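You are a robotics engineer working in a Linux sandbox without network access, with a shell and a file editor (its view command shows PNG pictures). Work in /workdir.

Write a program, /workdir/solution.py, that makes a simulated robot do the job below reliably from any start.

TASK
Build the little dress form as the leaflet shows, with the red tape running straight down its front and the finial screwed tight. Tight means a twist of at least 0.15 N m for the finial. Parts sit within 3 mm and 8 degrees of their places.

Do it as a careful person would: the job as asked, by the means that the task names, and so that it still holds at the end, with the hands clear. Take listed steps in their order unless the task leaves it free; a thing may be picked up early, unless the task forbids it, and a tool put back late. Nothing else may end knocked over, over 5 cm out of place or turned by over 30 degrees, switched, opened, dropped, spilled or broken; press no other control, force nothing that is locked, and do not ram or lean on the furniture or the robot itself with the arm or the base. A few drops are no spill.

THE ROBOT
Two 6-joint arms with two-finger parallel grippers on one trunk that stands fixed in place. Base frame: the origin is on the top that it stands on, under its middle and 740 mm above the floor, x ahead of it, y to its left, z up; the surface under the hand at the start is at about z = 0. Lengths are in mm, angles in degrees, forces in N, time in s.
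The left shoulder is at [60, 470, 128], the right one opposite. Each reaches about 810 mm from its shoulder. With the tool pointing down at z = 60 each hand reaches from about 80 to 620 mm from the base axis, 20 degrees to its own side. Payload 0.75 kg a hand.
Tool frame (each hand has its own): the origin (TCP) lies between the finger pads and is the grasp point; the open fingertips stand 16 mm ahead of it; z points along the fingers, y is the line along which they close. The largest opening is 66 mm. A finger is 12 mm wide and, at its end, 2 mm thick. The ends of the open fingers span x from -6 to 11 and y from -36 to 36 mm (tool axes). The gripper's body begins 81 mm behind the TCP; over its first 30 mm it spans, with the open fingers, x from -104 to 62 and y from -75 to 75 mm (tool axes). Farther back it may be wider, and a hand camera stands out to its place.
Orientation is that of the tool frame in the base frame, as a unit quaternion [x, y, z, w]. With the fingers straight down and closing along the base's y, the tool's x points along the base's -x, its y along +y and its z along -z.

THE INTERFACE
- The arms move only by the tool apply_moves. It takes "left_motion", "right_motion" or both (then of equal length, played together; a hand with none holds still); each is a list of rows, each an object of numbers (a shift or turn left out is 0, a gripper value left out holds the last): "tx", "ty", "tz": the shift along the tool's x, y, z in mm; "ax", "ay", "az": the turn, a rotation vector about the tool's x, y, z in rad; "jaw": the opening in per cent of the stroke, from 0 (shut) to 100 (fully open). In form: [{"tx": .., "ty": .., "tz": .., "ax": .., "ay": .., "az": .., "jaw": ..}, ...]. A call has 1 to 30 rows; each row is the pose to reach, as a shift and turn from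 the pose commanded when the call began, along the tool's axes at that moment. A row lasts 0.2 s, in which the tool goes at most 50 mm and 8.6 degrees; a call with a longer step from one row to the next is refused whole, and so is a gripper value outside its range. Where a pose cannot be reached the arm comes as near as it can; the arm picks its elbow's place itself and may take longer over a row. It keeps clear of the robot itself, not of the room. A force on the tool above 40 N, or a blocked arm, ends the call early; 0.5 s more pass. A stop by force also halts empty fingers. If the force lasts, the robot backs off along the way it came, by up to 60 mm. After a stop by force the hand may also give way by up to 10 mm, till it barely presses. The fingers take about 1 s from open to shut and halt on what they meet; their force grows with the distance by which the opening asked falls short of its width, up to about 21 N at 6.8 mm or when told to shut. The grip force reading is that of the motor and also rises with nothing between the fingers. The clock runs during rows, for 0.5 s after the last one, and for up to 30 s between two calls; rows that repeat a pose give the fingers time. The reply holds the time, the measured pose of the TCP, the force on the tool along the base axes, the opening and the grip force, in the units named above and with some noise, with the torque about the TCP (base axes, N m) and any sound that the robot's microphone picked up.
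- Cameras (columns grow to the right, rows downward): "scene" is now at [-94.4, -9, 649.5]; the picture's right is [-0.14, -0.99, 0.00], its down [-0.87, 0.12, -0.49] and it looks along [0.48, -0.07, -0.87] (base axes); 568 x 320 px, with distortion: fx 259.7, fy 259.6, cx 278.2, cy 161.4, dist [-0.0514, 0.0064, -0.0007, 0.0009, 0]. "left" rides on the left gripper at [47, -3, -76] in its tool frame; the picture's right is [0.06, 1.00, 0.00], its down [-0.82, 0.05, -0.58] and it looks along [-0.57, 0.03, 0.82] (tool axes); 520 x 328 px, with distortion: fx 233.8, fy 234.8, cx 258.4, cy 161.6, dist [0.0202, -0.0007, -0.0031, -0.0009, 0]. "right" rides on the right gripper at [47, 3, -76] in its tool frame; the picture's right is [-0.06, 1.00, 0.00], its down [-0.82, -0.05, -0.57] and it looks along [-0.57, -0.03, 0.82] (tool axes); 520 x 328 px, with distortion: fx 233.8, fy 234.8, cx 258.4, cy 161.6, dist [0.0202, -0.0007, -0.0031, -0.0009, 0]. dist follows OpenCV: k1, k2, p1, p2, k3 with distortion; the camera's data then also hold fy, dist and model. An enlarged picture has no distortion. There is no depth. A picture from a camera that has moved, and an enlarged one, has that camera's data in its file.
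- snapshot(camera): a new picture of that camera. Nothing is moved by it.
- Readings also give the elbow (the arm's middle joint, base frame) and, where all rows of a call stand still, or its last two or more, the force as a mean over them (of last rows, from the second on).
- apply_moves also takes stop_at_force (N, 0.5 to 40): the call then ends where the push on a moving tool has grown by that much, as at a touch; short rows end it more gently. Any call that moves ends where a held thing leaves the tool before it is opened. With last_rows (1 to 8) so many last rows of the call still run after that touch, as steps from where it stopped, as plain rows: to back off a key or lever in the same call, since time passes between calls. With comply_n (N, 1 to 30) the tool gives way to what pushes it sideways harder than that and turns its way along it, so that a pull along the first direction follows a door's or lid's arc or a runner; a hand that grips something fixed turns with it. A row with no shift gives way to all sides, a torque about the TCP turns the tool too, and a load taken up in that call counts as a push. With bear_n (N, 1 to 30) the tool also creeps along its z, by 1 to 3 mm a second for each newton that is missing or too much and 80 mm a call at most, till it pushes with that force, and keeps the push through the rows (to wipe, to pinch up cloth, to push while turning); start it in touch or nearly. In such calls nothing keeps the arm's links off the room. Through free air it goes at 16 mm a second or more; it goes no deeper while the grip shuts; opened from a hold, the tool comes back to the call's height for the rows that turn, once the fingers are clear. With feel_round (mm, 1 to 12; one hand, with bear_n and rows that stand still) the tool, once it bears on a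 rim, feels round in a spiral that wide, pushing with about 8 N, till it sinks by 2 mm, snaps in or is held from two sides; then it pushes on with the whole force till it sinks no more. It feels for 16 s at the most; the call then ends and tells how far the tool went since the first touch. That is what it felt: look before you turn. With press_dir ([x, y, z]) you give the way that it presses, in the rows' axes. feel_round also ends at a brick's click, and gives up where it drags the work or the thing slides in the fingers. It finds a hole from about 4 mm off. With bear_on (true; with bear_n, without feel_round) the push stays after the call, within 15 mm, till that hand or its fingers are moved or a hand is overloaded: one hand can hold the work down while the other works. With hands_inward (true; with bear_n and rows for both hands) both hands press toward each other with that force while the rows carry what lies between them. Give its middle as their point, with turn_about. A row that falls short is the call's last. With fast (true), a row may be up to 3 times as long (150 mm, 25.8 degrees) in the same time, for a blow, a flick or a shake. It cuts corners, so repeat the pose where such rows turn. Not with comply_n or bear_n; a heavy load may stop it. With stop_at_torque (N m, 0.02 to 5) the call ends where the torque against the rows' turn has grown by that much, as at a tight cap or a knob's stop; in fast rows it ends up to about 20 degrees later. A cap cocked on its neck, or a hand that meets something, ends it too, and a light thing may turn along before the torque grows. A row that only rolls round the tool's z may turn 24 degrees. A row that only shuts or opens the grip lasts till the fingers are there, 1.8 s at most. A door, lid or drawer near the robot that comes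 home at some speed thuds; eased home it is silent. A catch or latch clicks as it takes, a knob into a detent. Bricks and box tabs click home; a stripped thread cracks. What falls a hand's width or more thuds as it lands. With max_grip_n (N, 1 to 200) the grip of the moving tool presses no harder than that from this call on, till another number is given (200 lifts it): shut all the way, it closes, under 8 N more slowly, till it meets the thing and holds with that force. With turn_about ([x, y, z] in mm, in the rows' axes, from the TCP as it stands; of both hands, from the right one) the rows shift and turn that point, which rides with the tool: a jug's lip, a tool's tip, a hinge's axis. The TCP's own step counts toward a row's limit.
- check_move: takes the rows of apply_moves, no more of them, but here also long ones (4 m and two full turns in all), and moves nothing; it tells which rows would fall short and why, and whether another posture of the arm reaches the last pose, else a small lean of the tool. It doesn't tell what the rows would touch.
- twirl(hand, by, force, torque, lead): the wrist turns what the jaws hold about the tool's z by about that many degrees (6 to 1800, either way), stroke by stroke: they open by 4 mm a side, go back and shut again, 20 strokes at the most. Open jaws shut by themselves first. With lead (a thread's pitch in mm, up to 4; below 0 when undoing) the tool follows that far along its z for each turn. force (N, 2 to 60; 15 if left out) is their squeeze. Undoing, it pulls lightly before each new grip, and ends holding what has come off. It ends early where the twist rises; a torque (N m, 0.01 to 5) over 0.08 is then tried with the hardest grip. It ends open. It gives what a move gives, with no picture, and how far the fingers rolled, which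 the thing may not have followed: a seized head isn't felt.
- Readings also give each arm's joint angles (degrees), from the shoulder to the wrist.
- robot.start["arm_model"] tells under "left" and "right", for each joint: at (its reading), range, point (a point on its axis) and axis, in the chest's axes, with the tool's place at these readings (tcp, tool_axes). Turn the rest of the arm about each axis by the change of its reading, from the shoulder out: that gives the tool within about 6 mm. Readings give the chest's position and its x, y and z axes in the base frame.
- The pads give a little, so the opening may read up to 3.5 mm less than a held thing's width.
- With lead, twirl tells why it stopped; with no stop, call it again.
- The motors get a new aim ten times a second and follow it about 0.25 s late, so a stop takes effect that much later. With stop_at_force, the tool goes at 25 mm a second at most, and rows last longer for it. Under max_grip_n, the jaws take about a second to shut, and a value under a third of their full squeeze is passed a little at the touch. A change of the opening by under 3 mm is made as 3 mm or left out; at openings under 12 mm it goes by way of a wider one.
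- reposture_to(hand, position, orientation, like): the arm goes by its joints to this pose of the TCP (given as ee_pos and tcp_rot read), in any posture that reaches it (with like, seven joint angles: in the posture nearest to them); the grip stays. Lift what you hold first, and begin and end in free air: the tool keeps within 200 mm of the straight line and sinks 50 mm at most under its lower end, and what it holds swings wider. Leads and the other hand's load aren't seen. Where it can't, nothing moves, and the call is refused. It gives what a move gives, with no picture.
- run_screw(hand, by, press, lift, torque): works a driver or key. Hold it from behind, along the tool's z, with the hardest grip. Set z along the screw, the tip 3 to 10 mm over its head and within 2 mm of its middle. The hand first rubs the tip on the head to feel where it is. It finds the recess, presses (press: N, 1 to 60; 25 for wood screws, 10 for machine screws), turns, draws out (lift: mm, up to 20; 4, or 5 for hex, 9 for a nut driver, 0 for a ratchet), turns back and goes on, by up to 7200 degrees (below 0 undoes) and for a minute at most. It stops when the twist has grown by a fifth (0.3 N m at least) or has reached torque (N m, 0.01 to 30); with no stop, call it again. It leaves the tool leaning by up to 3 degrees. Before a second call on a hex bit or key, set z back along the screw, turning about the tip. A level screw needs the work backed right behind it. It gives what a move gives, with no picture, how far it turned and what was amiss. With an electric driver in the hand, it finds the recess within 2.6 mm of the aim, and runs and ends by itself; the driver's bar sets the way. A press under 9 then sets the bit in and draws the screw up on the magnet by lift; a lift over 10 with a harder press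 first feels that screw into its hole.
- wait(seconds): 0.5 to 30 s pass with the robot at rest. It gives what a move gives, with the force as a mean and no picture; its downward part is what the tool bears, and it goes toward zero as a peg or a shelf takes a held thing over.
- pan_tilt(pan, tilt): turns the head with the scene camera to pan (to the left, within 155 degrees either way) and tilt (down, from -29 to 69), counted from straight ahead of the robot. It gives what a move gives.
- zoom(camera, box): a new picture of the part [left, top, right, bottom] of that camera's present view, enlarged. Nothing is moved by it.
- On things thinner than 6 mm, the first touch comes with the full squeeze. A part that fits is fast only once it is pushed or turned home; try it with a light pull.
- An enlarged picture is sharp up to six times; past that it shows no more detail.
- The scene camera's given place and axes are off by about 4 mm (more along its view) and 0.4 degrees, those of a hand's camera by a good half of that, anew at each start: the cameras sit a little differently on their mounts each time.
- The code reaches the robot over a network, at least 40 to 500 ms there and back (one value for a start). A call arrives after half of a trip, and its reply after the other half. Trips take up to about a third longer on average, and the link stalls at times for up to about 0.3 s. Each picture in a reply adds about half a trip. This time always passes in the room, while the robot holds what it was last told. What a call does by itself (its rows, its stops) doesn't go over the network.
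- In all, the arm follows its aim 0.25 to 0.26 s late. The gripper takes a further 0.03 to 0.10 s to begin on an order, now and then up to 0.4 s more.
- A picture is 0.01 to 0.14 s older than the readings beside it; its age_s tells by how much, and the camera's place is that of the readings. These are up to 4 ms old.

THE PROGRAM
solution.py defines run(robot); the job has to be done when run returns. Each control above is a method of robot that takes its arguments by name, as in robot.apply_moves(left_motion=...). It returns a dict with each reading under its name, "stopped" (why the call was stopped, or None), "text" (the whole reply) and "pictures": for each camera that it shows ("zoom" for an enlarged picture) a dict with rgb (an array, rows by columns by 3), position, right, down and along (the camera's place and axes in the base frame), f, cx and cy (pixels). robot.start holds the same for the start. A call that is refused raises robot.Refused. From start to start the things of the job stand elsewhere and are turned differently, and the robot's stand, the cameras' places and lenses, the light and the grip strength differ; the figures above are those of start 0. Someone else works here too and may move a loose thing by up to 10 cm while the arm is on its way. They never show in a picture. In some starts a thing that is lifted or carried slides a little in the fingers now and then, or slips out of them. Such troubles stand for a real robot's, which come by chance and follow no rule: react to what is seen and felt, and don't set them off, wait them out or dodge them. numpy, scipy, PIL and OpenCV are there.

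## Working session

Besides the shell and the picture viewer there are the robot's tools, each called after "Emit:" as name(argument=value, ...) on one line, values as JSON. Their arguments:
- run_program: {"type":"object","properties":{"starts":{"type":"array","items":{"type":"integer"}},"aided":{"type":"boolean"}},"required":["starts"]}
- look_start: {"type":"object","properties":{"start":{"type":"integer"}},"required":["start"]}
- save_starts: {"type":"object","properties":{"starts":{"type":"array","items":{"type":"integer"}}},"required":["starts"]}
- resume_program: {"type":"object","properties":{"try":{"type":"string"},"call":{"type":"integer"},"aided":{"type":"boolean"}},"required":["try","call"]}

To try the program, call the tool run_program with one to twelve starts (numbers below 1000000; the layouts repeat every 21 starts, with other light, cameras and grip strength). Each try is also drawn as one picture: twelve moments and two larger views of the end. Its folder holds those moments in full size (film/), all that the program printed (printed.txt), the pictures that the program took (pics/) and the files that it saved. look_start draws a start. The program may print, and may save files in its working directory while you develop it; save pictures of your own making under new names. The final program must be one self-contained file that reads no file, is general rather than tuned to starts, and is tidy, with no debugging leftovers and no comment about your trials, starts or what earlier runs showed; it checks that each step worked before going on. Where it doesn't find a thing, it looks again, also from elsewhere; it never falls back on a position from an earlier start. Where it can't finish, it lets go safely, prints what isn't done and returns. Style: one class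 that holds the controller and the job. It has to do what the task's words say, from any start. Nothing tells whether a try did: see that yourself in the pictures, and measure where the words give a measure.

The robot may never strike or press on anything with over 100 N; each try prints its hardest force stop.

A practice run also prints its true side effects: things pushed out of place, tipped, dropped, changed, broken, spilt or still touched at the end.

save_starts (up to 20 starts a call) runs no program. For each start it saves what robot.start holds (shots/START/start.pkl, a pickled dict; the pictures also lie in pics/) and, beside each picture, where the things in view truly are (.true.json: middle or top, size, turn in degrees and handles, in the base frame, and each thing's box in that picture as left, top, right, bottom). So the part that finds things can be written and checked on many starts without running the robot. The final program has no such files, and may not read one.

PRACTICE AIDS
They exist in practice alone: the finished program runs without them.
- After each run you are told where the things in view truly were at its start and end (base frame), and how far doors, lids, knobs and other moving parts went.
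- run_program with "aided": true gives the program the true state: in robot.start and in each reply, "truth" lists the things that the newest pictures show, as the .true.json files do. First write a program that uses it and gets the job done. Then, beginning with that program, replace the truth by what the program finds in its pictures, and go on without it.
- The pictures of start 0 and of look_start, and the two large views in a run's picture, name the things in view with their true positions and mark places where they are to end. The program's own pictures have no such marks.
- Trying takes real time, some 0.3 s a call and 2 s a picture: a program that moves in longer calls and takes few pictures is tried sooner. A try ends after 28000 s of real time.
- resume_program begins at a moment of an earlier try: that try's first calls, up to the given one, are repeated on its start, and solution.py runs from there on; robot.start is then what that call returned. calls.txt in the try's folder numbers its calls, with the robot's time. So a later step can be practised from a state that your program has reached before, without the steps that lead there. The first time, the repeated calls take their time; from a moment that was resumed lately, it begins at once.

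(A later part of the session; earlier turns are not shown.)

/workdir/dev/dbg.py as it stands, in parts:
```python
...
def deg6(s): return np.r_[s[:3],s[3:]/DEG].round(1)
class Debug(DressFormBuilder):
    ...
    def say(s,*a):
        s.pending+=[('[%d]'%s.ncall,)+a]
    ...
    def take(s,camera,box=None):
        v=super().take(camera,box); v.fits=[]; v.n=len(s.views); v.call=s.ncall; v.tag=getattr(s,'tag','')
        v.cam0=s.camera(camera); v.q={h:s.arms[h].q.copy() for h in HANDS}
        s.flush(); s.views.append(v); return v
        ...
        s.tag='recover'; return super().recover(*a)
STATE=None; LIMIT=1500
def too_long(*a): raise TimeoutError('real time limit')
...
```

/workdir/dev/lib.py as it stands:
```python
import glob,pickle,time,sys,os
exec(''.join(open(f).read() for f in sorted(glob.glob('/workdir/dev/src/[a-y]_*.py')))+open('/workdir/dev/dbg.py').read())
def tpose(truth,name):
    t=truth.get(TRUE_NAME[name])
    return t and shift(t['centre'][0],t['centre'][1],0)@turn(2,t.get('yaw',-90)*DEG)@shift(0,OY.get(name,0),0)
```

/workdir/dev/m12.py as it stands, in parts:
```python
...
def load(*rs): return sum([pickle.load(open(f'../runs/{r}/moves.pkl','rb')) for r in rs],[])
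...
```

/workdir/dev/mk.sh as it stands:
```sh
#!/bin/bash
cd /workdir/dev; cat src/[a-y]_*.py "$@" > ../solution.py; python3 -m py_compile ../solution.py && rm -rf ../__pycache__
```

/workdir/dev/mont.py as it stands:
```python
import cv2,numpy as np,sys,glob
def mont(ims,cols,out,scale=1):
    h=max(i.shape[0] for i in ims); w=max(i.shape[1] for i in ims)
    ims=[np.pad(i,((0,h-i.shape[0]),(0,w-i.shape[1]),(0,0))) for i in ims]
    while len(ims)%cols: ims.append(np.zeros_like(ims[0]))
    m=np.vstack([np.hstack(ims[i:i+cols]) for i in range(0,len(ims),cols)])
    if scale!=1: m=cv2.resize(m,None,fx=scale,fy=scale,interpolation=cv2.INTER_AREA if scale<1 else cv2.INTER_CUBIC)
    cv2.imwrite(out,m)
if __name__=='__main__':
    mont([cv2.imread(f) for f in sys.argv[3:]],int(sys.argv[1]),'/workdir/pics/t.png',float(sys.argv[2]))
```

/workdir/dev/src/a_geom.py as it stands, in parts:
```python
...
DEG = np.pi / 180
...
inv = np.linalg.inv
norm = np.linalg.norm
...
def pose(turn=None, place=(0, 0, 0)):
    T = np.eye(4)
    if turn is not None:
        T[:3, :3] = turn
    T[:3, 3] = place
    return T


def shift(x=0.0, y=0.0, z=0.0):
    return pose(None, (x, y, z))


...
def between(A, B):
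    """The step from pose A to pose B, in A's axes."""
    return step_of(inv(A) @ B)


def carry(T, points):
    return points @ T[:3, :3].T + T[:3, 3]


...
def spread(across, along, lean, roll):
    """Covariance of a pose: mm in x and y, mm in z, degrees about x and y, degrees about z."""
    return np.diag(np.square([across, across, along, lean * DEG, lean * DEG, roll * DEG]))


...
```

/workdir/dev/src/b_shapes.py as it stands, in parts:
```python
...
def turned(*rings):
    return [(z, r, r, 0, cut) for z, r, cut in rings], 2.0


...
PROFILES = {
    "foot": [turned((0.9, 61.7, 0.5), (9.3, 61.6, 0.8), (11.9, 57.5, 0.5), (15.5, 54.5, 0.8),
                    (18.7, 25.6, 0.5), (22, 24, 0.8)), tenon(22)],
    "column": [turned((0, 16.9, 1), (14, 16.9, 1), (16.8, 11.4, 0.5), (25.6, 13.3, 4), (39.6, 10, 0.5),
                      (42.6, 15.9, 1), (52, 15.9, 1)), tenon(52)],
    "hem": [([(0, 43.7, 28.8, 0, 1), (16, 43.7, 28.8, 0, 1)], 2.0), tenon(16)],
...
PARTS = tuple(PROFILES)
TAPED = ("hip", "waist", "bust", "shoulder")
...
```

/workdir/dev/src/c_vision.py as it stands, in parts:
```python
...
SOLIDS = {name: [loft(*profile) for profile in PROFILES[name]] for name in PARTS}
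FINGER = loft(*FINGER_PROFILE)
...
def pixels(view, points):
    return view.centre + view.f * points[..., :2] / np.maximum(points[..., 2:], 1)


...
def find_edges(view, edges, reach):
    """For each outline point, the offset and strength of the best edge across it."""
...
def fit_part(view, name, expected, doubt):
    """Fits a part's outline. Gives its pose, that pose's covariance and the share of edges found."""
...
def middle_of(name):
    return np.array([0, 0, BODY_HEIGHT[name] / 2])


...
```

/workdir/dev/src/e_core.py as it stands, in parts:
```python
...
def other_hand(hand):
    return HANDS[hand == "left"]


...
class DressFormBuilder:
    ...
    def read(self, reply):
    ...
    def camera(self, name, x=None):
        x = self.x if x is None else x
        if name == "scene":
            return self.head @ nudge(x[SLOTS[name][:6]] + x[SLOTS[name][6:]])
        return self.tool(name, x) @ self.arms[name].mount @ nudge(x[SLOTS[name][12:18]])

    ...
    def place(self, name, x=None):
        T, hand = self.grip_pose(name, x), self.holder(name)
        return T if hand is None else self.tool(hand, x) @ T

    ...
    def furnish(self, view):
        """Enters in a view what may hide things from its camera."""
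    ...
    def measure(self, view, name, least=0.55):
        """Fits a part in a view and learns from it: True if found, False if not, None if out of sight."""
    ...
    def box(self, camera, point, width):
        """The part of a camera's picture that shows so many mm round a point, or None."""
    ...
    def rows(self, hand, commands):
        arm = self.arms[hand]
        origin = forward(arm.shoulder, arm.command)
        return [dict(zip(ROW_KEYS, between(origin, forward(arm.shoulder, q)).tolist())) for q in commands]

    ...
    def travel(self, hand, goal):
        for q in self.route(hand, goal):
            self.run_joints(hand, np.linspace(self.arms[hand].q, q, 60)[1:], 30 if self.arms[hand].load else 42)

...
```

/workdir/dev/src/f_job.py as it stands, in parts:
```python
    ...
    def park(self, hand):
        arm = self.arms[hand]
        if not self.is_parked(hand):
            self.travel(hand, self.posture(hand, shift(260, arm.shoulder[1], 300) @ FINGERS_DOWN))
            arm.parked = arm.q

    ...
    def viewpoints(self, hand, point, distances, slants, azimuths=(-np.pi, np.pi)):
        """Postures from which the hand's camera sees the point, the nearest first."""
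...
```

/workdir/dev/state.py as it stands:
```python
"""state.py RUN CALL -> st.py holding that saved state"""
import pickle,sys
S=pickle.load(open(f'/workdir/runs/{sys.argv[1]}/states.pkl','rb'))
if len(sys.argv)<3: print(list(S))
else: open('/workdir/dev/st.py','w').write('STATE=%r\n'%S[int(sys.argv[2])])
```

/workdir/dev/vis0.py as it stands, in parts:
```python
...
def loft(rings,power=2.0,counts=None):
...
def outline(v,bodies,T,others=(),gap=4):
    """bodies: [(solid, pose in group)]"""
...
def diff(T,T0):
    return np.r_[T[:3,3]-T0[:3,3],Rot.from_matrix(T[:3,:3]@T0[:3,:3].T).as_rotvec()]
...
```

View /workdir/pics/t.png

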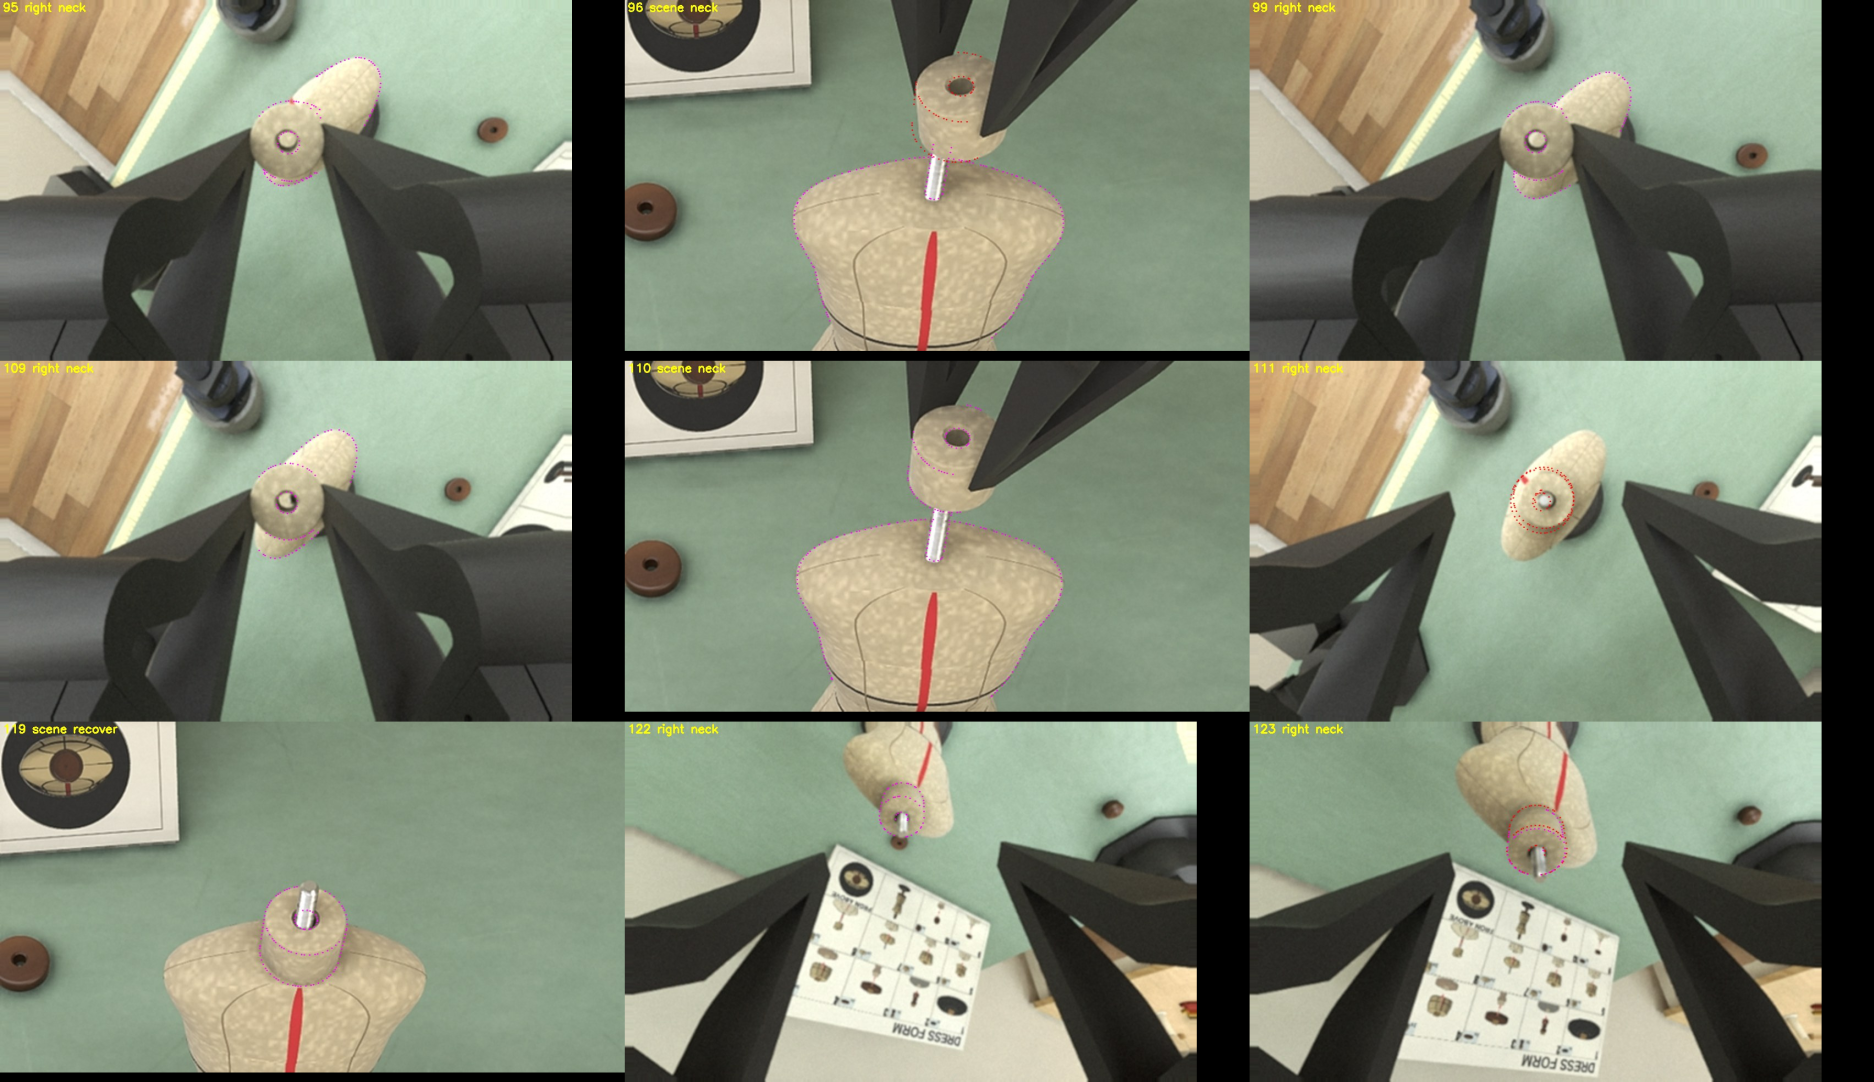

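```bash
cd /workdir/dev; python3 - <<'E'
import json,glob
f=sorted(glob.glob('/workdir/shots/0/**/*.true.json',recursive=True))
d={}
for x in f:
    j=json.load(open(x)); j=j if isinstance(j,list) else j.get('things',j)
    for t in j: d[t['name']]=t
for n,t in d.items(): print(n,{k:v for k,v in t.items() if k not in('name','box')})
E
ls ../runs/*/views.pkl | xargs ls -la | awk '{print $5,$9}' | tail -40 | tr '\n' ' '; cat s3.py | head -40
```

```text
turned column {'centre': [98.0, 118.0, 32.0], 'size': [34.0, 34.0, 63.0], 'yaw': 6.0, 'tilt': 0, 'foot_top_z': [0.0, 63.0]}
hem plate {'centre': [25.0, -260.0, 14.0], 'size': [88.0, 58.0, 27.0], 'yaw': 99.0, 'tilt': 0, 'foot_top_z': [0.0, 27.0]}
hip section {'centre': [240.0, 124.0, 30.0], 'size': [84.0, 54.0, 59.0], 'yaw': 7.0, 'tilt': 0, 'foot_top_z': [0.0, 59.0]}
waist section {'centre': [247.0, -175.0, 26.0], 'size': [71.0, 47.0, 51.0], 'yaw': 16.0, 'tilt': 0, 'foot_top_z': [0.0, 51.0]}
bust section {'centre': [216.0, 306.0, 25.0], 'size': [78.0, 51.0, 49.0], 'yaw': -85.0, 'tilt': 0, 'foot_top_z': [0.0, 49.0]}
shoulder section {'centre': [116.0, -304.0, 33.0], 'size': [89.0, 48.0, 66.0], 'yaw': -76.0, 'tilt': 0, 'foot_top_z': [0.0, 66.0]}
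neck piece {'centre': [21.0, -84.0, 9.0], 'size': [26.0, 26.0, 18.0], 'yaw': -30.0, 'tilt': 0, 'foot_top_z': [0.0, 18.0]}
neck cap {'centre': [41.0, 171.0, 5.0], 'size': [32.0, 32.0, 9.0], 'yaw': 60.0, 'tilt': 0, 'foot_top_z': [0.0, 9.0]}
finial {'centre': [103.0, 314.0, 15.0], 'size': [27.0, 27.0, 29.0], 'yaw': 65.0, 'tilt': 0, 'foot_top_z': [0.0, 29.0]}
iron foot {'centre': [180.0, 0.0, 17.0], 'size': [124.0, 124.0, 33.0], 'yaw': -90.0, 'tilt': 0, 'foot_top_z': [0.0, 33.0]}
leaflet {'centre': [483.0, 284.0, 133.0], 'size': [420.0, 193.0, 265.0], 'yaw': -93.0, 'tilt': 0, 'foot_top_z': [0.0, 265.0]}
16261330 ../runs/015_start0/views.pkl 6056537 ../runs/015_start2/views.pkl 26995914 ../runs/016_start2/views.pkl 21606417 ../runs/016_start3/views.pkl 20537117 ../runs/016_start8/views.pkl 6664811 ../runs/026_start0/views.pkl 2830243 ../runs/026_start12/views.pkl 7298544 ../runs/026_start3/views.pkl 2416960 ../runs/026_start8/views.pkl 5 ../runs/027_start0/views.pkl 5 ../runs/028_start0/views.pkl 5 ../runs/029_start0/views.pkl 5 ../runs/030_start0/views.pkl 5 ../runs/031_start0/views.pkl 5 ../runs/031_start12/views.pkl 5 ../runs/031_start3/views.pkl 5 ../runs/031_start8/views.pkl 5 ../runs/032_start0/views.pkl 5 ../runs/032_start3/views.pkl 5 ../runs/033_start3/views.pkl 5 ../runs/034_start0/views.pkl 5 ../runs/034_start3/views.pkl 7416946 ../runs/035_start0/views.pkl 7434963 ../runs/035_start3/views.pkl 5 ../runs/036_start3/views.pkl 870172 ../runs/037_start3/views.pkl 1918640 ../runs/038_start3/views.pkl 1262387 ../runs/039_start3/views.pkl 1472853 ../runs/040_start3/views.pkl 1422567 ../runs/041_start3/views.pkl 10339599 ../runs/042_start0/views.pkl 8022040 ../runs/042_start1/views.pkl 38239379 ../runs/042_start2/views.pkl 9912103 ../runs/042_start3/views.pkl 5 ../runs/sim_start0/views.pkl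 55055 ../runs/sim_start3/views.pkl from lib import *
for n in PARTS[1:]: print(n,[(T[2,:3].round(2).tolist(),round(carry(T,middle_of(n))[2],1), round(min(carry(T,s.points)[:,2].min() for s in SOLIDS[n]),1)) for T in resting_poses(n)])
R={}; ims=[]; t0=time.time()
for f in sorted(glob.glob('../runs/006_start*/log.pkl')):
    L=pickle.load(open(f,'rb'))
    for e in L[2:]:
        name=[k for k,v in TRUE_NAME.items() if v.replace(' ','_')==e['tag'].replace(' ','_')][0]
        T=tpose(e['truth'],name)
        if T is None or (name=='foot' and '19' in f): continue
        v=view_of(e['pic']); C=camera_pose(e['pic']); st=materials(v); known=np.zeros_like(st.warm)
        pt=carry(T,middle_of(name))+[3,-3,0]; sc={}
        for n in PARTS:
            yaws=[0] if n in ROUND else np.arange(12)*15*DEG
            m=match_part(v,C,st,n,pt,[turn(2,a) for a in yaws],known)
            if m[0][0]<0.6: sc[n]=0; continue
            best=(0,None)
            if n in('foot','column'): m=m[:1]*1; cand=[m[0][1]@turn(2,a*30*DEG) for a in range(6)]
            else: cand=[m[0][1],m[0][1]@turn(2,np.pi)][:1+(n in TAPED)]
            for W in cand:
                fit=fit_part(v,n,inv(C)@W,spread(1.5,5,0.5,10 if n not in ROUND else .1))
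                if fit: best=max(best,(likeness(v,st,n,fit,known),fit),key=lambda b:b[0])
            sc[n]=best[0]
            if n==name:
                dy=wrap(heading(C@best[1].pose)-heading(T))/DEG
                tp=None
                if n in TAPED: tp=tape_sides(v,st,n,best[1].pose@turn(2,np.pi*(abs(dy)>90)))
        o=max((k for k in sc if k!=name),key=sc.get)
        R.setdefault(name,[]).append('%.2f/%s%.2f'%(sc[name],o[:2],sc[o])+('' if name in ROUND else '(%d)'%dy)+(str([None if t is None else round(float(t),1) for t in tp]).replace(' ','').replace('None','-') if tp else ''))
for k,v in R.items(): print(k,' '.join(v))
print(time.time()-t0)
```

```bash
cd /workdir/dev; python3 state.py 042_start0; tail -2 ../runs/042_start0/calls.txt | cut -c1-200; cat > e17.py <<'E'
def work(s):
    s.tag='shape'
    foot=s.place('foot')[:3,3]
    for hand in ('right','left'):
        arm=s.arms[hand]; used=[]
        s.park(other_hand(hand))
        for k in range(9):
            z=[270,230,150,270,60,250,110,280,50][k]
            choice=s.viewpoints(hand,foot+[0,0,z],(150,230),(65,95) if z>100 else (55,80))
            if not len(choice): continue
            apart=[norm((choice-q)*[2,2,2,2,2,1],axis=1) for q in used]
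            try: s.travel(hand,choice[np.min(apart,axis=0).argmax() if apart else 0])
            except Setback as e: s.say(e); continue
            used.append(arm.q)
            v=s.take(hand)
            for n in PARTS: s.measure(v,n)
            for zz,w in {270:((288,45),(260,45),(232,75)),250:((270,65),(232,75)),280:((288,45),(260,45)),230:((232,75),(197,75),(270,65)),150:((158,75),(197,75),(114,80)),110:((114,80),(82,75)),60:((48,65),(82,75)),50:((48,65),(10,100))}[z]:
                b=s.box(hand,foot+[0,0,zz],w)
                if b is None: continue
                v=s.take(hand,b); s.furnish(v); v.zoomed=True
                v.poses={n:inv(s.camera(hand))@s.place(n) for n in PARTS}
    s.park('left')
E
sed -i 's/LIMIT=1500/LIMIT=5000/' dbg.py
```

```text
[58, 98, 140, 181, 223, 258, 297, 338, 388, 414, 456, 496, 640, 682, 724, 769, 820, 882]
881 1307.1 s zoom
882 1307.4 s zoom
```

```bash
cd /workdir/dev; python3 state.py 042_start0 882; ./mk.sh dbg.py st.py e17.py
```

```text
(no output)
```

Emit:
resume_program(try="042_start0", call=882, aided=true)

```text
start 0: the program ran to its end; ended at 1460 s after 96 calls; force stops 0; side effects: none; picture: runs/043_start0/film.png
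truly, at the start (base frame, mm): turned column middle [98.0, 118.0, 32.0], turned 6.0 degrees; hem plate middle [25.0, -260.0, 14.0], turned 99.0 degrees; hip section middle [240.0, 124.0, 30.0], turned 7.0 degrees; waist section middle [247.0, -175.0, 26.0], turned 16.0 degrees; bust section middle [216.0, 306.0, 25.0], turned -85.0 degrees; shoulder section middle [116.0, -304.0, 33.0], turned -76.0 degrees; neck piece middle [21.0, -84.0, 9.0], turned -30.0 degrees; neck cap middle [41.0, 171.0, 5.0], turned 60.0 degrees; finial middle [103.0, 314.0, 15.0], turned 65.0 degrees; iron foot middle [180.0, 0.0, 17.0], turned -90.0 degrees; leaflet middle [483.0, 284.0, 133.0], turned -93.0 degrees
truly, at the end (base frame, mm): turned column middle [180.0, 0.0, 54.0], turned 92.0 degrees; hem plate middle [180.0, 0.0, 88.0], turned 92.0 degrees; hip section middle [182.0, 0.0, 120.0], turned -90.0 degrees; waist section middle [181.0, 0.0, 164.0], turned -92.0 degrees; bust section middle [178.0, 0.0, 202.0], turned -94.0 degrees; shoulder section middle [180.0, 0.0, 249.0], turned -92.0 degrees; neck piece middle [180.0, -1.0, 256.0], turned -31.0 degrees; neck cap middle [180.0, 1.0, 269.0], turned -94.0 degrees; finial middle [180.0, 0.0, 288.0], turned -157.0 degrees; leaflet middle [483.0, 284.0, 133.0], turned -93.0 degrees
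```

```bash
cd /workdir/dev; python3 - <<'E'
from lib import *
from mont import mont
V=pickle.load(open('../runs/043_start0/views.pkl','rb'))
Z=[v for v in V if getattr(v,'zoomed',0)]
print(len(V),len(Z),[ (v.n,tuple(v.size)) for v in Z][:3])
ims=[]
for v in Z:
    im=cv2.imdecode(v.jpg,1)[:,:,::-1].copy(); cv2.putText(im,str(v.n),(5,30),0,1,(0,255,255),2); ims.append(im)
mont(ims,6,'/workdir/pics/t.png',0.5)
E
grep -v ' shape $' ../runs/043_start0/log.txt | cut -c1-220
```

```text
62 44 [(1, (np.int64(520), np.int64(327))), (2, (np.int64(520), np.int64(327))), (3, (np.int64(520), np.int64(327)))]
   [884] v 0 right shape shoulder:0.91/30/3 cap:0.89/21/6 finial:0.82/31/2
   [889] v 4 right shape bust:0.87/27/4 shoulder:1.00/35/8 cap:0.69/16/10 finial:0.89/36/0
   [896] v 8 right shape hip:0.93/33/4 waist:0.69/29/5 bust:1.00/25/3 shoulder:0.71/30/6 cap:0.65/19/18 finial:0.62/23/3
   [902] v 12 right shape shoulder:0.90/27/1 cap:0.62/11/inf finial:0.97/34/4
   [907] v 16 right shape foot:0.79/105/4 column:0.88/41/55 hem:0.76/26/7 hip:0.97/29/3 waist:0.92/23/8 bust:0.83/19/8 shoulder:0.89/31/14
   [912] v 19 right shape shoulder:0.83/39/1 cap:0.91/20/4 finial:0.86/41/3
   [920] v 22 right shape column:0.88/25/14 hem:0.84/35/21 hip:0.94/29/7 waist:1.00/23/2 shoulder:0.87/33/3 cap:0.77/15/2 finial:0.95/19/4
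   [924] v 25 right shape shoulder:0.85/22/2 finial:0.67/28/2
   [929] v 28 right shape foot:0.73/90/2 column:0.90/47/10 hem:0.93/37/12 hip:0.95/35/1 waist:0.97/31/7 bust:0.91/20/3
   [934] v 31 left shape shoulder:1.00/31/1 cap:0.80/25/3 finial:0.94/40/2
   [939] v 35 left shape bust:0.80/24/2 shoulder:0.93/27/20 cap:0.71/16/5 finial:0.84/29/5
   [944] v 39 left shape hip:0.94/31/2 waist:0.92/22/2 bust:0.79/22/12 shoulder:0.89/31/3 cap:0.79/24/3 finial:0.81/37/3
   [949] v 43 left shape shoulder:0.89/40/2 cap:0.96/30/8 finial:0.97/40/1
   [955] v 47 left shape foot:0.83/105/2 column:0.82/40/27 hem:0.95/41/9 hip:0.87/27/22 waist:0.97/30/10 bust:1.00/30/25 shoulder:1.00/21/3
   [960] v 50 left shape shoulder:0.93/27/1 cap:0.74/16/1 finial:0.79/34/1
   [964] v 53 left shape hem:0.84/48/3 hip:0.88/28/27 waist:0.85/22/15 bust:0.86/25/15 shoulder:0.78/32/42 cap:0.78/25/45 finial:0.90/24/49
   [969] v 56 left shape shoulder:0.88/28/2 cap:0.91/27/8 finial:0.79/33/4
   [974] v 59 left shape foot:0.78/101/1 column:0.84/39/15 hem:0.86/43/6 hip:1.00/33/3 waist:1.00/31/5 bust:0.94/30/48
[978] time 94.8293297290802
```

View /workdir/pics/t.png

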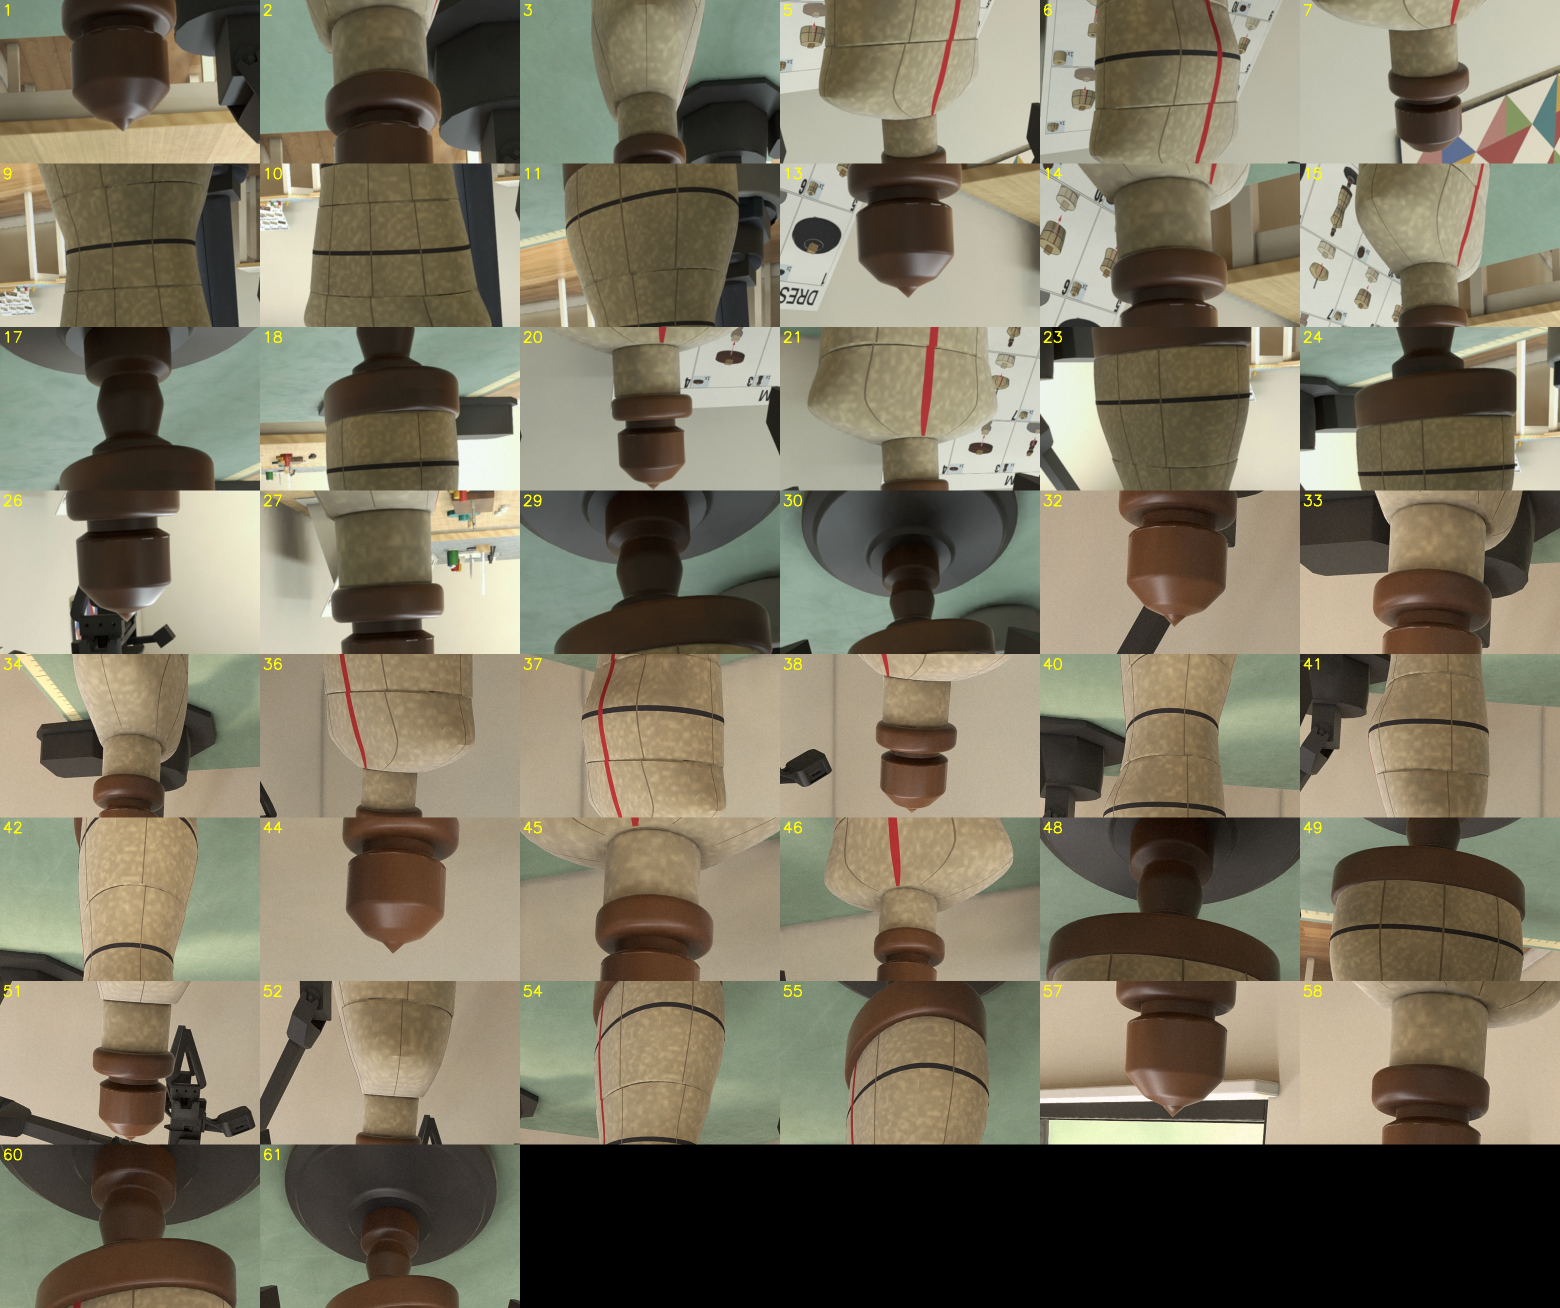

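```bash
cd /workdir/dev; cat > sh1.py <<'E'
from lib import *
from mont import mont
def revive(v):
    v.rgb=cv2.imdecode(v.jpg,1); v.image=cv2.GaussianBlur(v.rgb.astype(np.float32),(0,0),0.8); v.edge_maps={}
    if not hasattr(v,'balls'): v.balls=np.zeros((0,4))
    return v
def draw(v,ats,k=2,gamma=0.6):
    im=cv2.resize((255*(v.rgb[:,:,::-1]/255.)**gamma).astype(np.uint8),None,fx=k,fy=k,interpolation=cv2.INTER_CUBIC)
    for at in ats:
        for p in at: cv2.circle(im,tuple(int(x) for x in (p+.5)*16*k-8),14,(255,0,255),-1,cv2.LINE_AA,4)
    return im
if __name__=='__main__':
    V=pickle.load(open('../runs/043_start0/views.pkl','rb')); ims=[]
    for n in map(int,sys.argv[1:]):
        v=revive(V[n]); v.solids=[(m,s,v.poses[m]) for m in PARTS for s in SOLIDS[m]]; ats=[]
        for m in PARTS:
            f=fit_part(v,m,v.poses[m],spread(1,1,.5,1))
            if f: ats.append(f.edges.at); print(n,m,round(f.share,2),deg6(between(v.poses[m],f.pose)))
        ims.append(draw(v,ats)[::-1,::-1][:,220:-220])
    mont(ims,3,'/workdir/pics/t.png')
E
python3 sh1.py 57 27 38 13 17 14
```

```text
57 cap 0.9 [-0.1  0.4 -0.3  0.2 -0.1  0. ]
57 finial 0.85 [-0.1 -0.2  0.6  0.1 -0.1 -0. ]
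27 shoulder 0.93 [-0.1 -0.3 -0.4  0.   0.  -0.1]
27 neck 0.97 [ 1.  -0.3 -0.9  0.   0.1  0. ]
27 cap 0.93 [ 0.3 -0.2 -0.9  0.1  0.2  0. ]
27 finial 0.82 [-0.1  0.2 -0.9 -0.  -0.1  0. ]
38 shoulder 0.95 [-0.2 -0.   0.4  0.  -0.  -0.5]
38 neck 0.95 [ 1.5  0.6  0.6 -0.1  0.1 -0. ]
38 cap 0.92 [-0.4  0.4 -0.  -0.1  0.2 -0. ]
38 finial 0.85 [ 0.6 -0.2  0.4  0.2  0.1 -0. ]
13 cap 0.9 [ 0.1 -0.  -0.9 -0.1  0.   0. ]
13 finial 0.79 [-0.1  0.3 -0.1 -0.   0.   0. ]
17 foot 0.89 [ 0.1  0.1 -0.6  0.4  0.   0. ]
17 column 0.85 [ 0.9 -4.6 -0.1  1.5  0.5 -0. ]
17 hem 0.98 [-0.   0.4  0.1  0.2 -0.1  0.2]
14 shoulder 0.93 [-0.1 -0.1  0.2  0.  -0.1  0.1]
14 neck 0.85 [ 1.  -0.8  0.1 -0.   0.  -0. ]
14 cap 0.92 [ 0.1 -0.  -0.9 -0.2 -0.  -0. ]
14 finial 0.98 [-0.   0.3 -0.1 -0.  -0.   0. ]
```

View /workdir/pics/t.png

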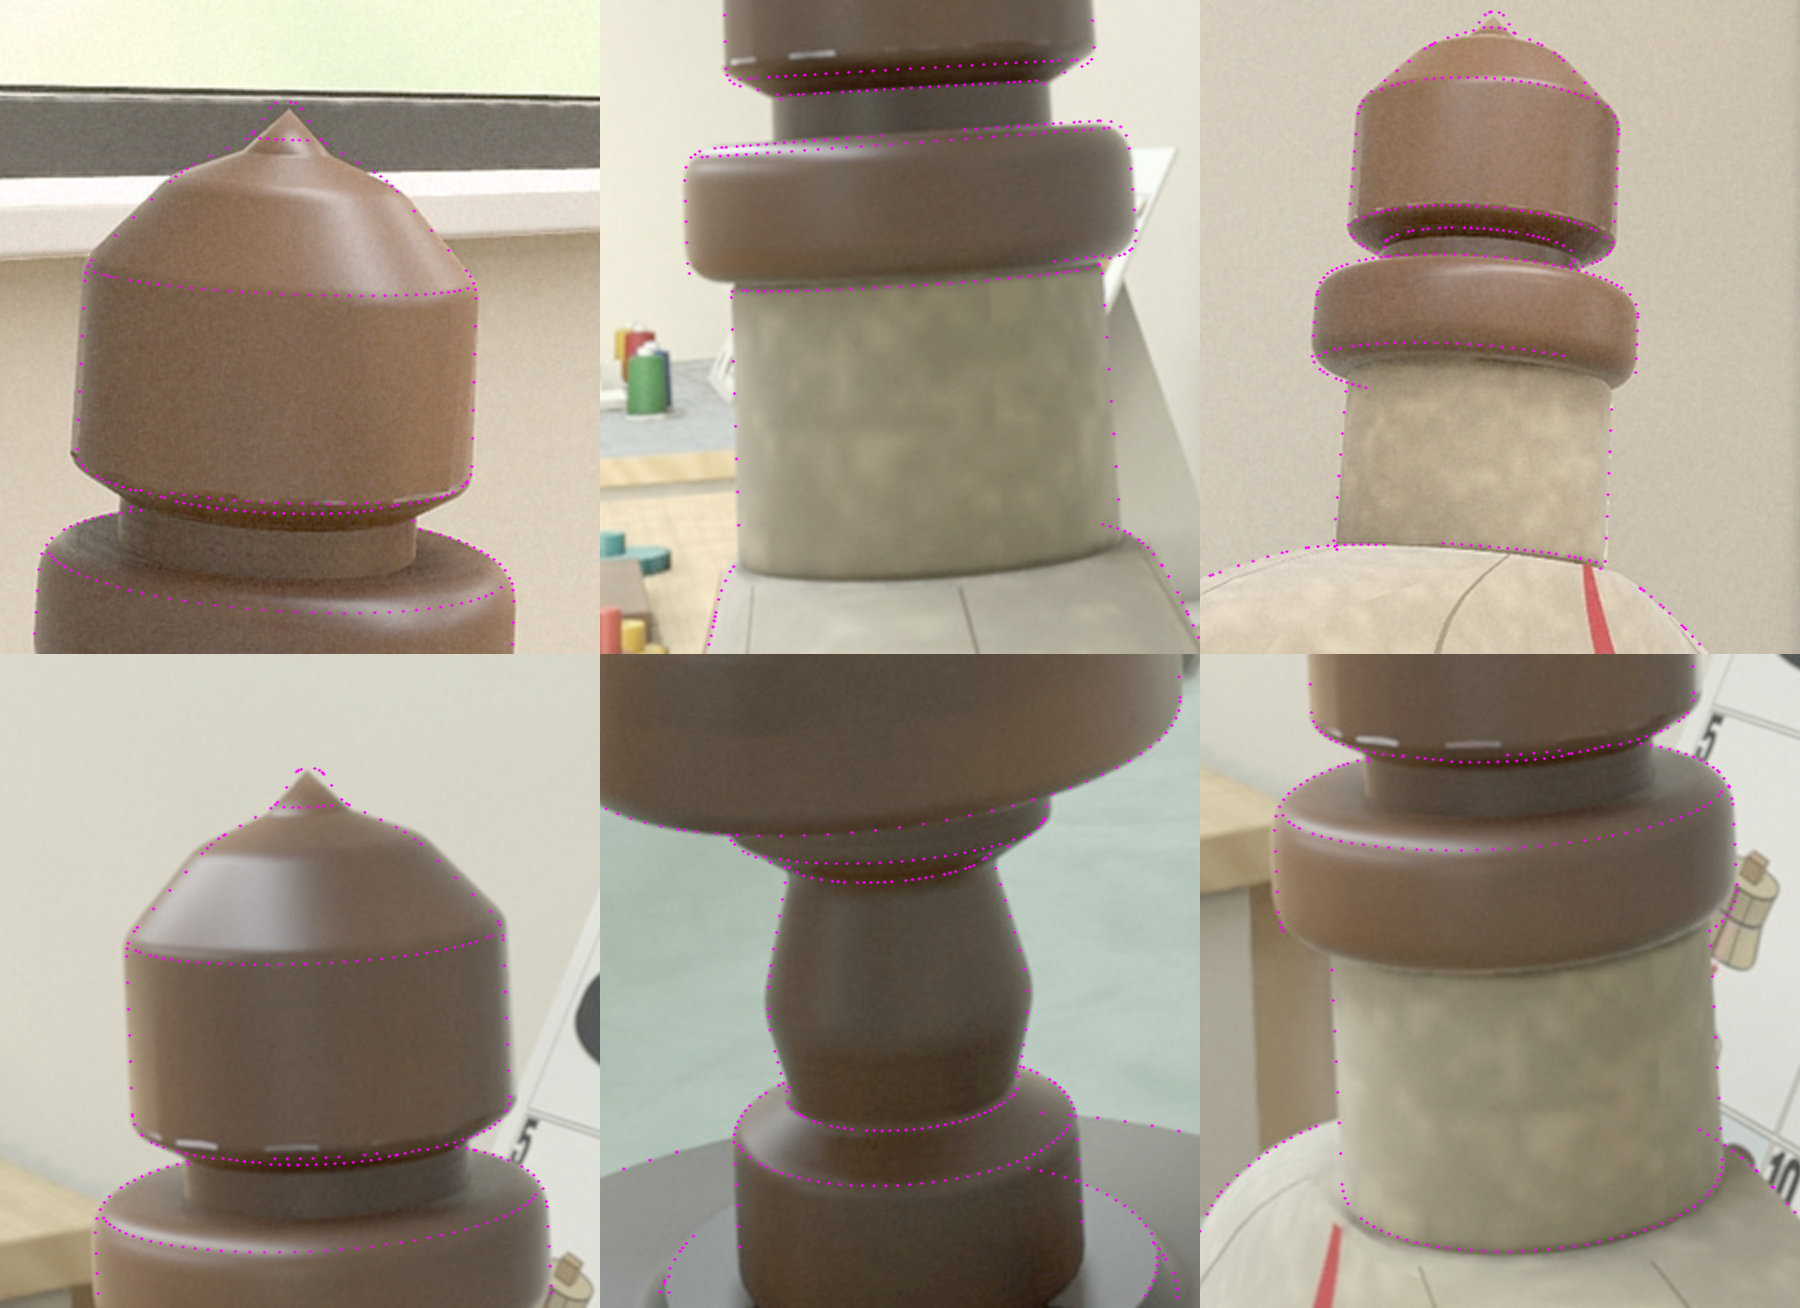

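```bash
cd /workdir/dev; cat > sh2.py <<'E'
import lib,copy
from sh1 import *
def sdf(rows,power,P):
    z,a,b,c=rows.T; x,y=abs(P[:,:1]),abs(P[:,1:2]-c); a=np.maximum(a,.05); b=np.maximum(b,.05)
    u,v=x/a+1e-9,y/b+1e-9; s=(u**power+v**power)**(1/power)
    g=np.hypot((u/s)**(power-1)/a,(v/s)**(power-1)/b)
    Q=np.stack([-(s-1)/g,z-P[:,2:]],-1); A,D=Q[:,:-1],np.diff(Q,axis=1); L=(D*D).sum(-1)+1e-12
    t=np.clip(-(A*D).sum(-1)/L,0,1); dist=norm(A+t[...,None]*D,axis=-1)+(L<1e-8)*9; k=dist.argmin(1); i=np.arange(len(P))
    return -(A[i,k,0]*D[i,k,1]-A[i,k,1]*D[i,k,0])/np.sqrt(L[i,k]),dist[i,k]
def build(name,th):
    prof=copy.deepcopy([[[list(r) for r in rings],p] for rings,p in PROFILES[name]])
    for (si,k,j),t in zip(KEYS,th):
        if j=='p': prof[si][1]+=t*0.2*(1 if prof[si][1]<5 else 40)
        elif j=='r': prof[si][0][k][1]+=t; prof[si][0][k][2]+=t
        else: prof[si][0][k][j]+=t
    for rings,_ in prof:
        for r in rings: r[4]=max(r[4],0)
    return prof
def data(name,most=150):
    D=[]
    for run in RUNS:
        for v in VIEWS[run]:
            if getattr(v,'zoomed',0):
                T=v.poses[name]
                if name=='column': T=v.poses['foot']@shift(z=22)
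                at=pixels(v,carry(T,middle_of(name)))
                if (at>0).all() and (at<v.size).all(): D.append(Record(v=v,T=T,solids=[(m,s,v.poses[m] if m!='column' else v.poses['foot']@shift(z=22)) for m in PARTS for s in SOLIDS[m]],balls=v.balls,z=1))
            for f in v.fits:
                if f.name==name and f.surprise<15 and f.share>0.65 and v.f/f.pose[2,3]>1.7 and f.count>35 and hasattr(f,'solids'):
                    cnt={}; S=[]
                    for o,T in f.solids:
                        S.append((o,FINGER if o is None else SOLIDS[o][min(cnt.get(o,0),len(SOLIDS[o])-1)],T)); cnt[o]=cnt.get(o,0)+1
                    D.append(Record(v=v,T=f.pose,solids=S,balls=f.balls,z=0))
    rest=[d for d in D if not d.z]; np.random.default_rng(0).shuffle(rest)
    return [d for d in D if d.z]+rest[:most]
RUNS=[r.split('/')[-2] for r in glob.glob('../runs/*/views.pkl') if os.path.getsize(r)>2e6 and r.split('/')[-2][:3]>='026']
VIEWS={r:pickle.load(open(f'../runs/{r}/views.pkl','rb')) for r in RUNS}
if os.path.exists('start_prof.py'): exec(open('start_prof.py').read())
for name in sys.argv[1:]:
    KEYS=[]
    for si,(rings,p) in enumerate(PROFILES[name]):
        if name in ('neck','cap') and si: continue
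        rnd=all(r[1]==r[2] for r in rings)
        for k,r in enumerate(rings):
            KEYS+=[(si,k,j) for j in (['r'] if rnd else [1,2]+[3]*(name in TAPED and si==0)) if (name,si,k,j) not in PIN]
            if 0<k<len(rings)-1 and (rnd or name=='shoulder'): KEYS.append((si,k,0))
            if r[4]<3 and not(si and k==0) or rnd and r[4]>=3: KEYS.append((si,k,4))
        if not rnd: KEYS.append((si,0,'p'))
    th=np.zeros(len(KEYS)); D=data(name)
    for d in D: revive(d.v); d.cur=d.T
    for it in range(5):
        SOLIDS[name][:]=[loft(*p) for p in build(name,th)]
        alt=[[loft(*p) for p in build(name,th+0.05*e)] for e in np.eye(len(th))]
        H=np.eye(len(th))/0.5**2; g=-H@th; R=[]; sh=[]
        for d in D:
            v=d.v; v.solids,v.balls=d.solids,d.balls
            f=fit_part(v,name,d.T,spread(1,1,.7,1)) if it==0 or d.z else fit_part(v,name,d.cur,spread(.3,.3,.3,.3))
            if not f or f.share<0.6: continue
            d.cur=f.pose; e=outline(v,name,f.pose,3); off,st=find_edges(v,e,3); sh.append(f.share)
            ok=e.rim&(st>0.12); P=e.points[ok]; sc=e.scale[ok]; off=off[ok]
            if ok.sum()<15: continue
            base=[sdf(s.rows,s.power,P) for s in SOLIDS[name]]; own=np.argmin([b[1] for b in base],0)
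            Jt=np.array([-(sdf(a[key[0]].rows,a[key[0]].power,P)[0]-base[key[0]][0])/0.05*(own==key[0]) for a,key in zip(alt,KEYS)]).T
            Jt=np.clip(Jt,-2,2)*sc[:,None]; Jp=np.c_[e.jacobian[ok],np.ones(len(P))]
            var=0.3**2+(0.08*sc)**2; w=0.3/var/(1+off**2/var/4)**2
            Pp=np.diag(1/np.square([1,1,1,DEG,DEG,DEG,0.15])); dr=np.append(between(d.T,f.pose),0)
            A=inv(Jp.T@(w[:,None]*Jp)+Pp); B=Jt.T@(w[:,None]*Jp)
            H+=Jt.T@(w[:,None]*Jt)-B@A@B.T; g+=Jt.T@(w*off)-B@A@(Jp.T@(w*off)-Pp@dr); R+=list(off/sc)
        if it in(0,4): print(name,len(D),'share %.3f'%np.mean(sh),'res',np.percentile(np.abs(R),[50,75,90]).round(3))
        th+=np.linalg.solve(H,g)
    for rings,p in build(name,th):
        rnd=all(r[1]==r[2] for r in rings)
        print('   ',[tuple(round(float(x),2) for x in ((r[0],r[1],r[4]) if rnd else r)) for r in rings],round(p,2))
    for d in D: d.v.image=d.v.rgb=d.v.edge_maps=None
E
cat > start_prof.py <<'E'
PIN={('neck',0,0,'r'),('neck',0,1,'r'),('cap',0,1,'r'),('cap',0,2,'r')}
PROFILES['cap'][0]=turned((0,14.8,0.5),(1.2,16,0.5),(7.5,16,0.5),(9,14.5,0.5))
PROFILES['finial'][0]=turned((0,9.6,0.3),(3,9.6,0.3),(5,13.3,0.5),(18,13.3,0.5),(24,7.6,0.5),(26.5,2.4,0.3),(29,0.2,0.1))
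r=PROFILES['shoulder'][0][0]; r[-1]=(31,15,13.5,0,0.5); PROFILES['shoulder'][1]=turned((31,2.8,0),(66,2.8,0.5))
E
export OMP_NUM_THREADS=1; (time python3 sh2.py neck cap finial column foot > o1.txt 2>&1) 2>&1 | grep real & (time python3 sh2.py shoulder hem hip waist bust > o2.txt 2>&1) 2>&1 | grep real; wait; cat o1.txt o2.txt
```

```text
real	0m26.435s
real	1m35.531s
```

```bash
cd /workdir/dev; cat o1.txt o2.txt; ls -la o1.txt o2.txt; free -m
```

```text
-rw-r--r-- 1 agent agent 0 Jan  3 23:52 o1.txt
-rw-r--r-- 1 agent agent 0 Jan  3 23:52 o2.txt
               total        used        free      shared  buff/cache   available
Mem:            3984         354        3731          13          46        3630
Swap:              0           0           0
```

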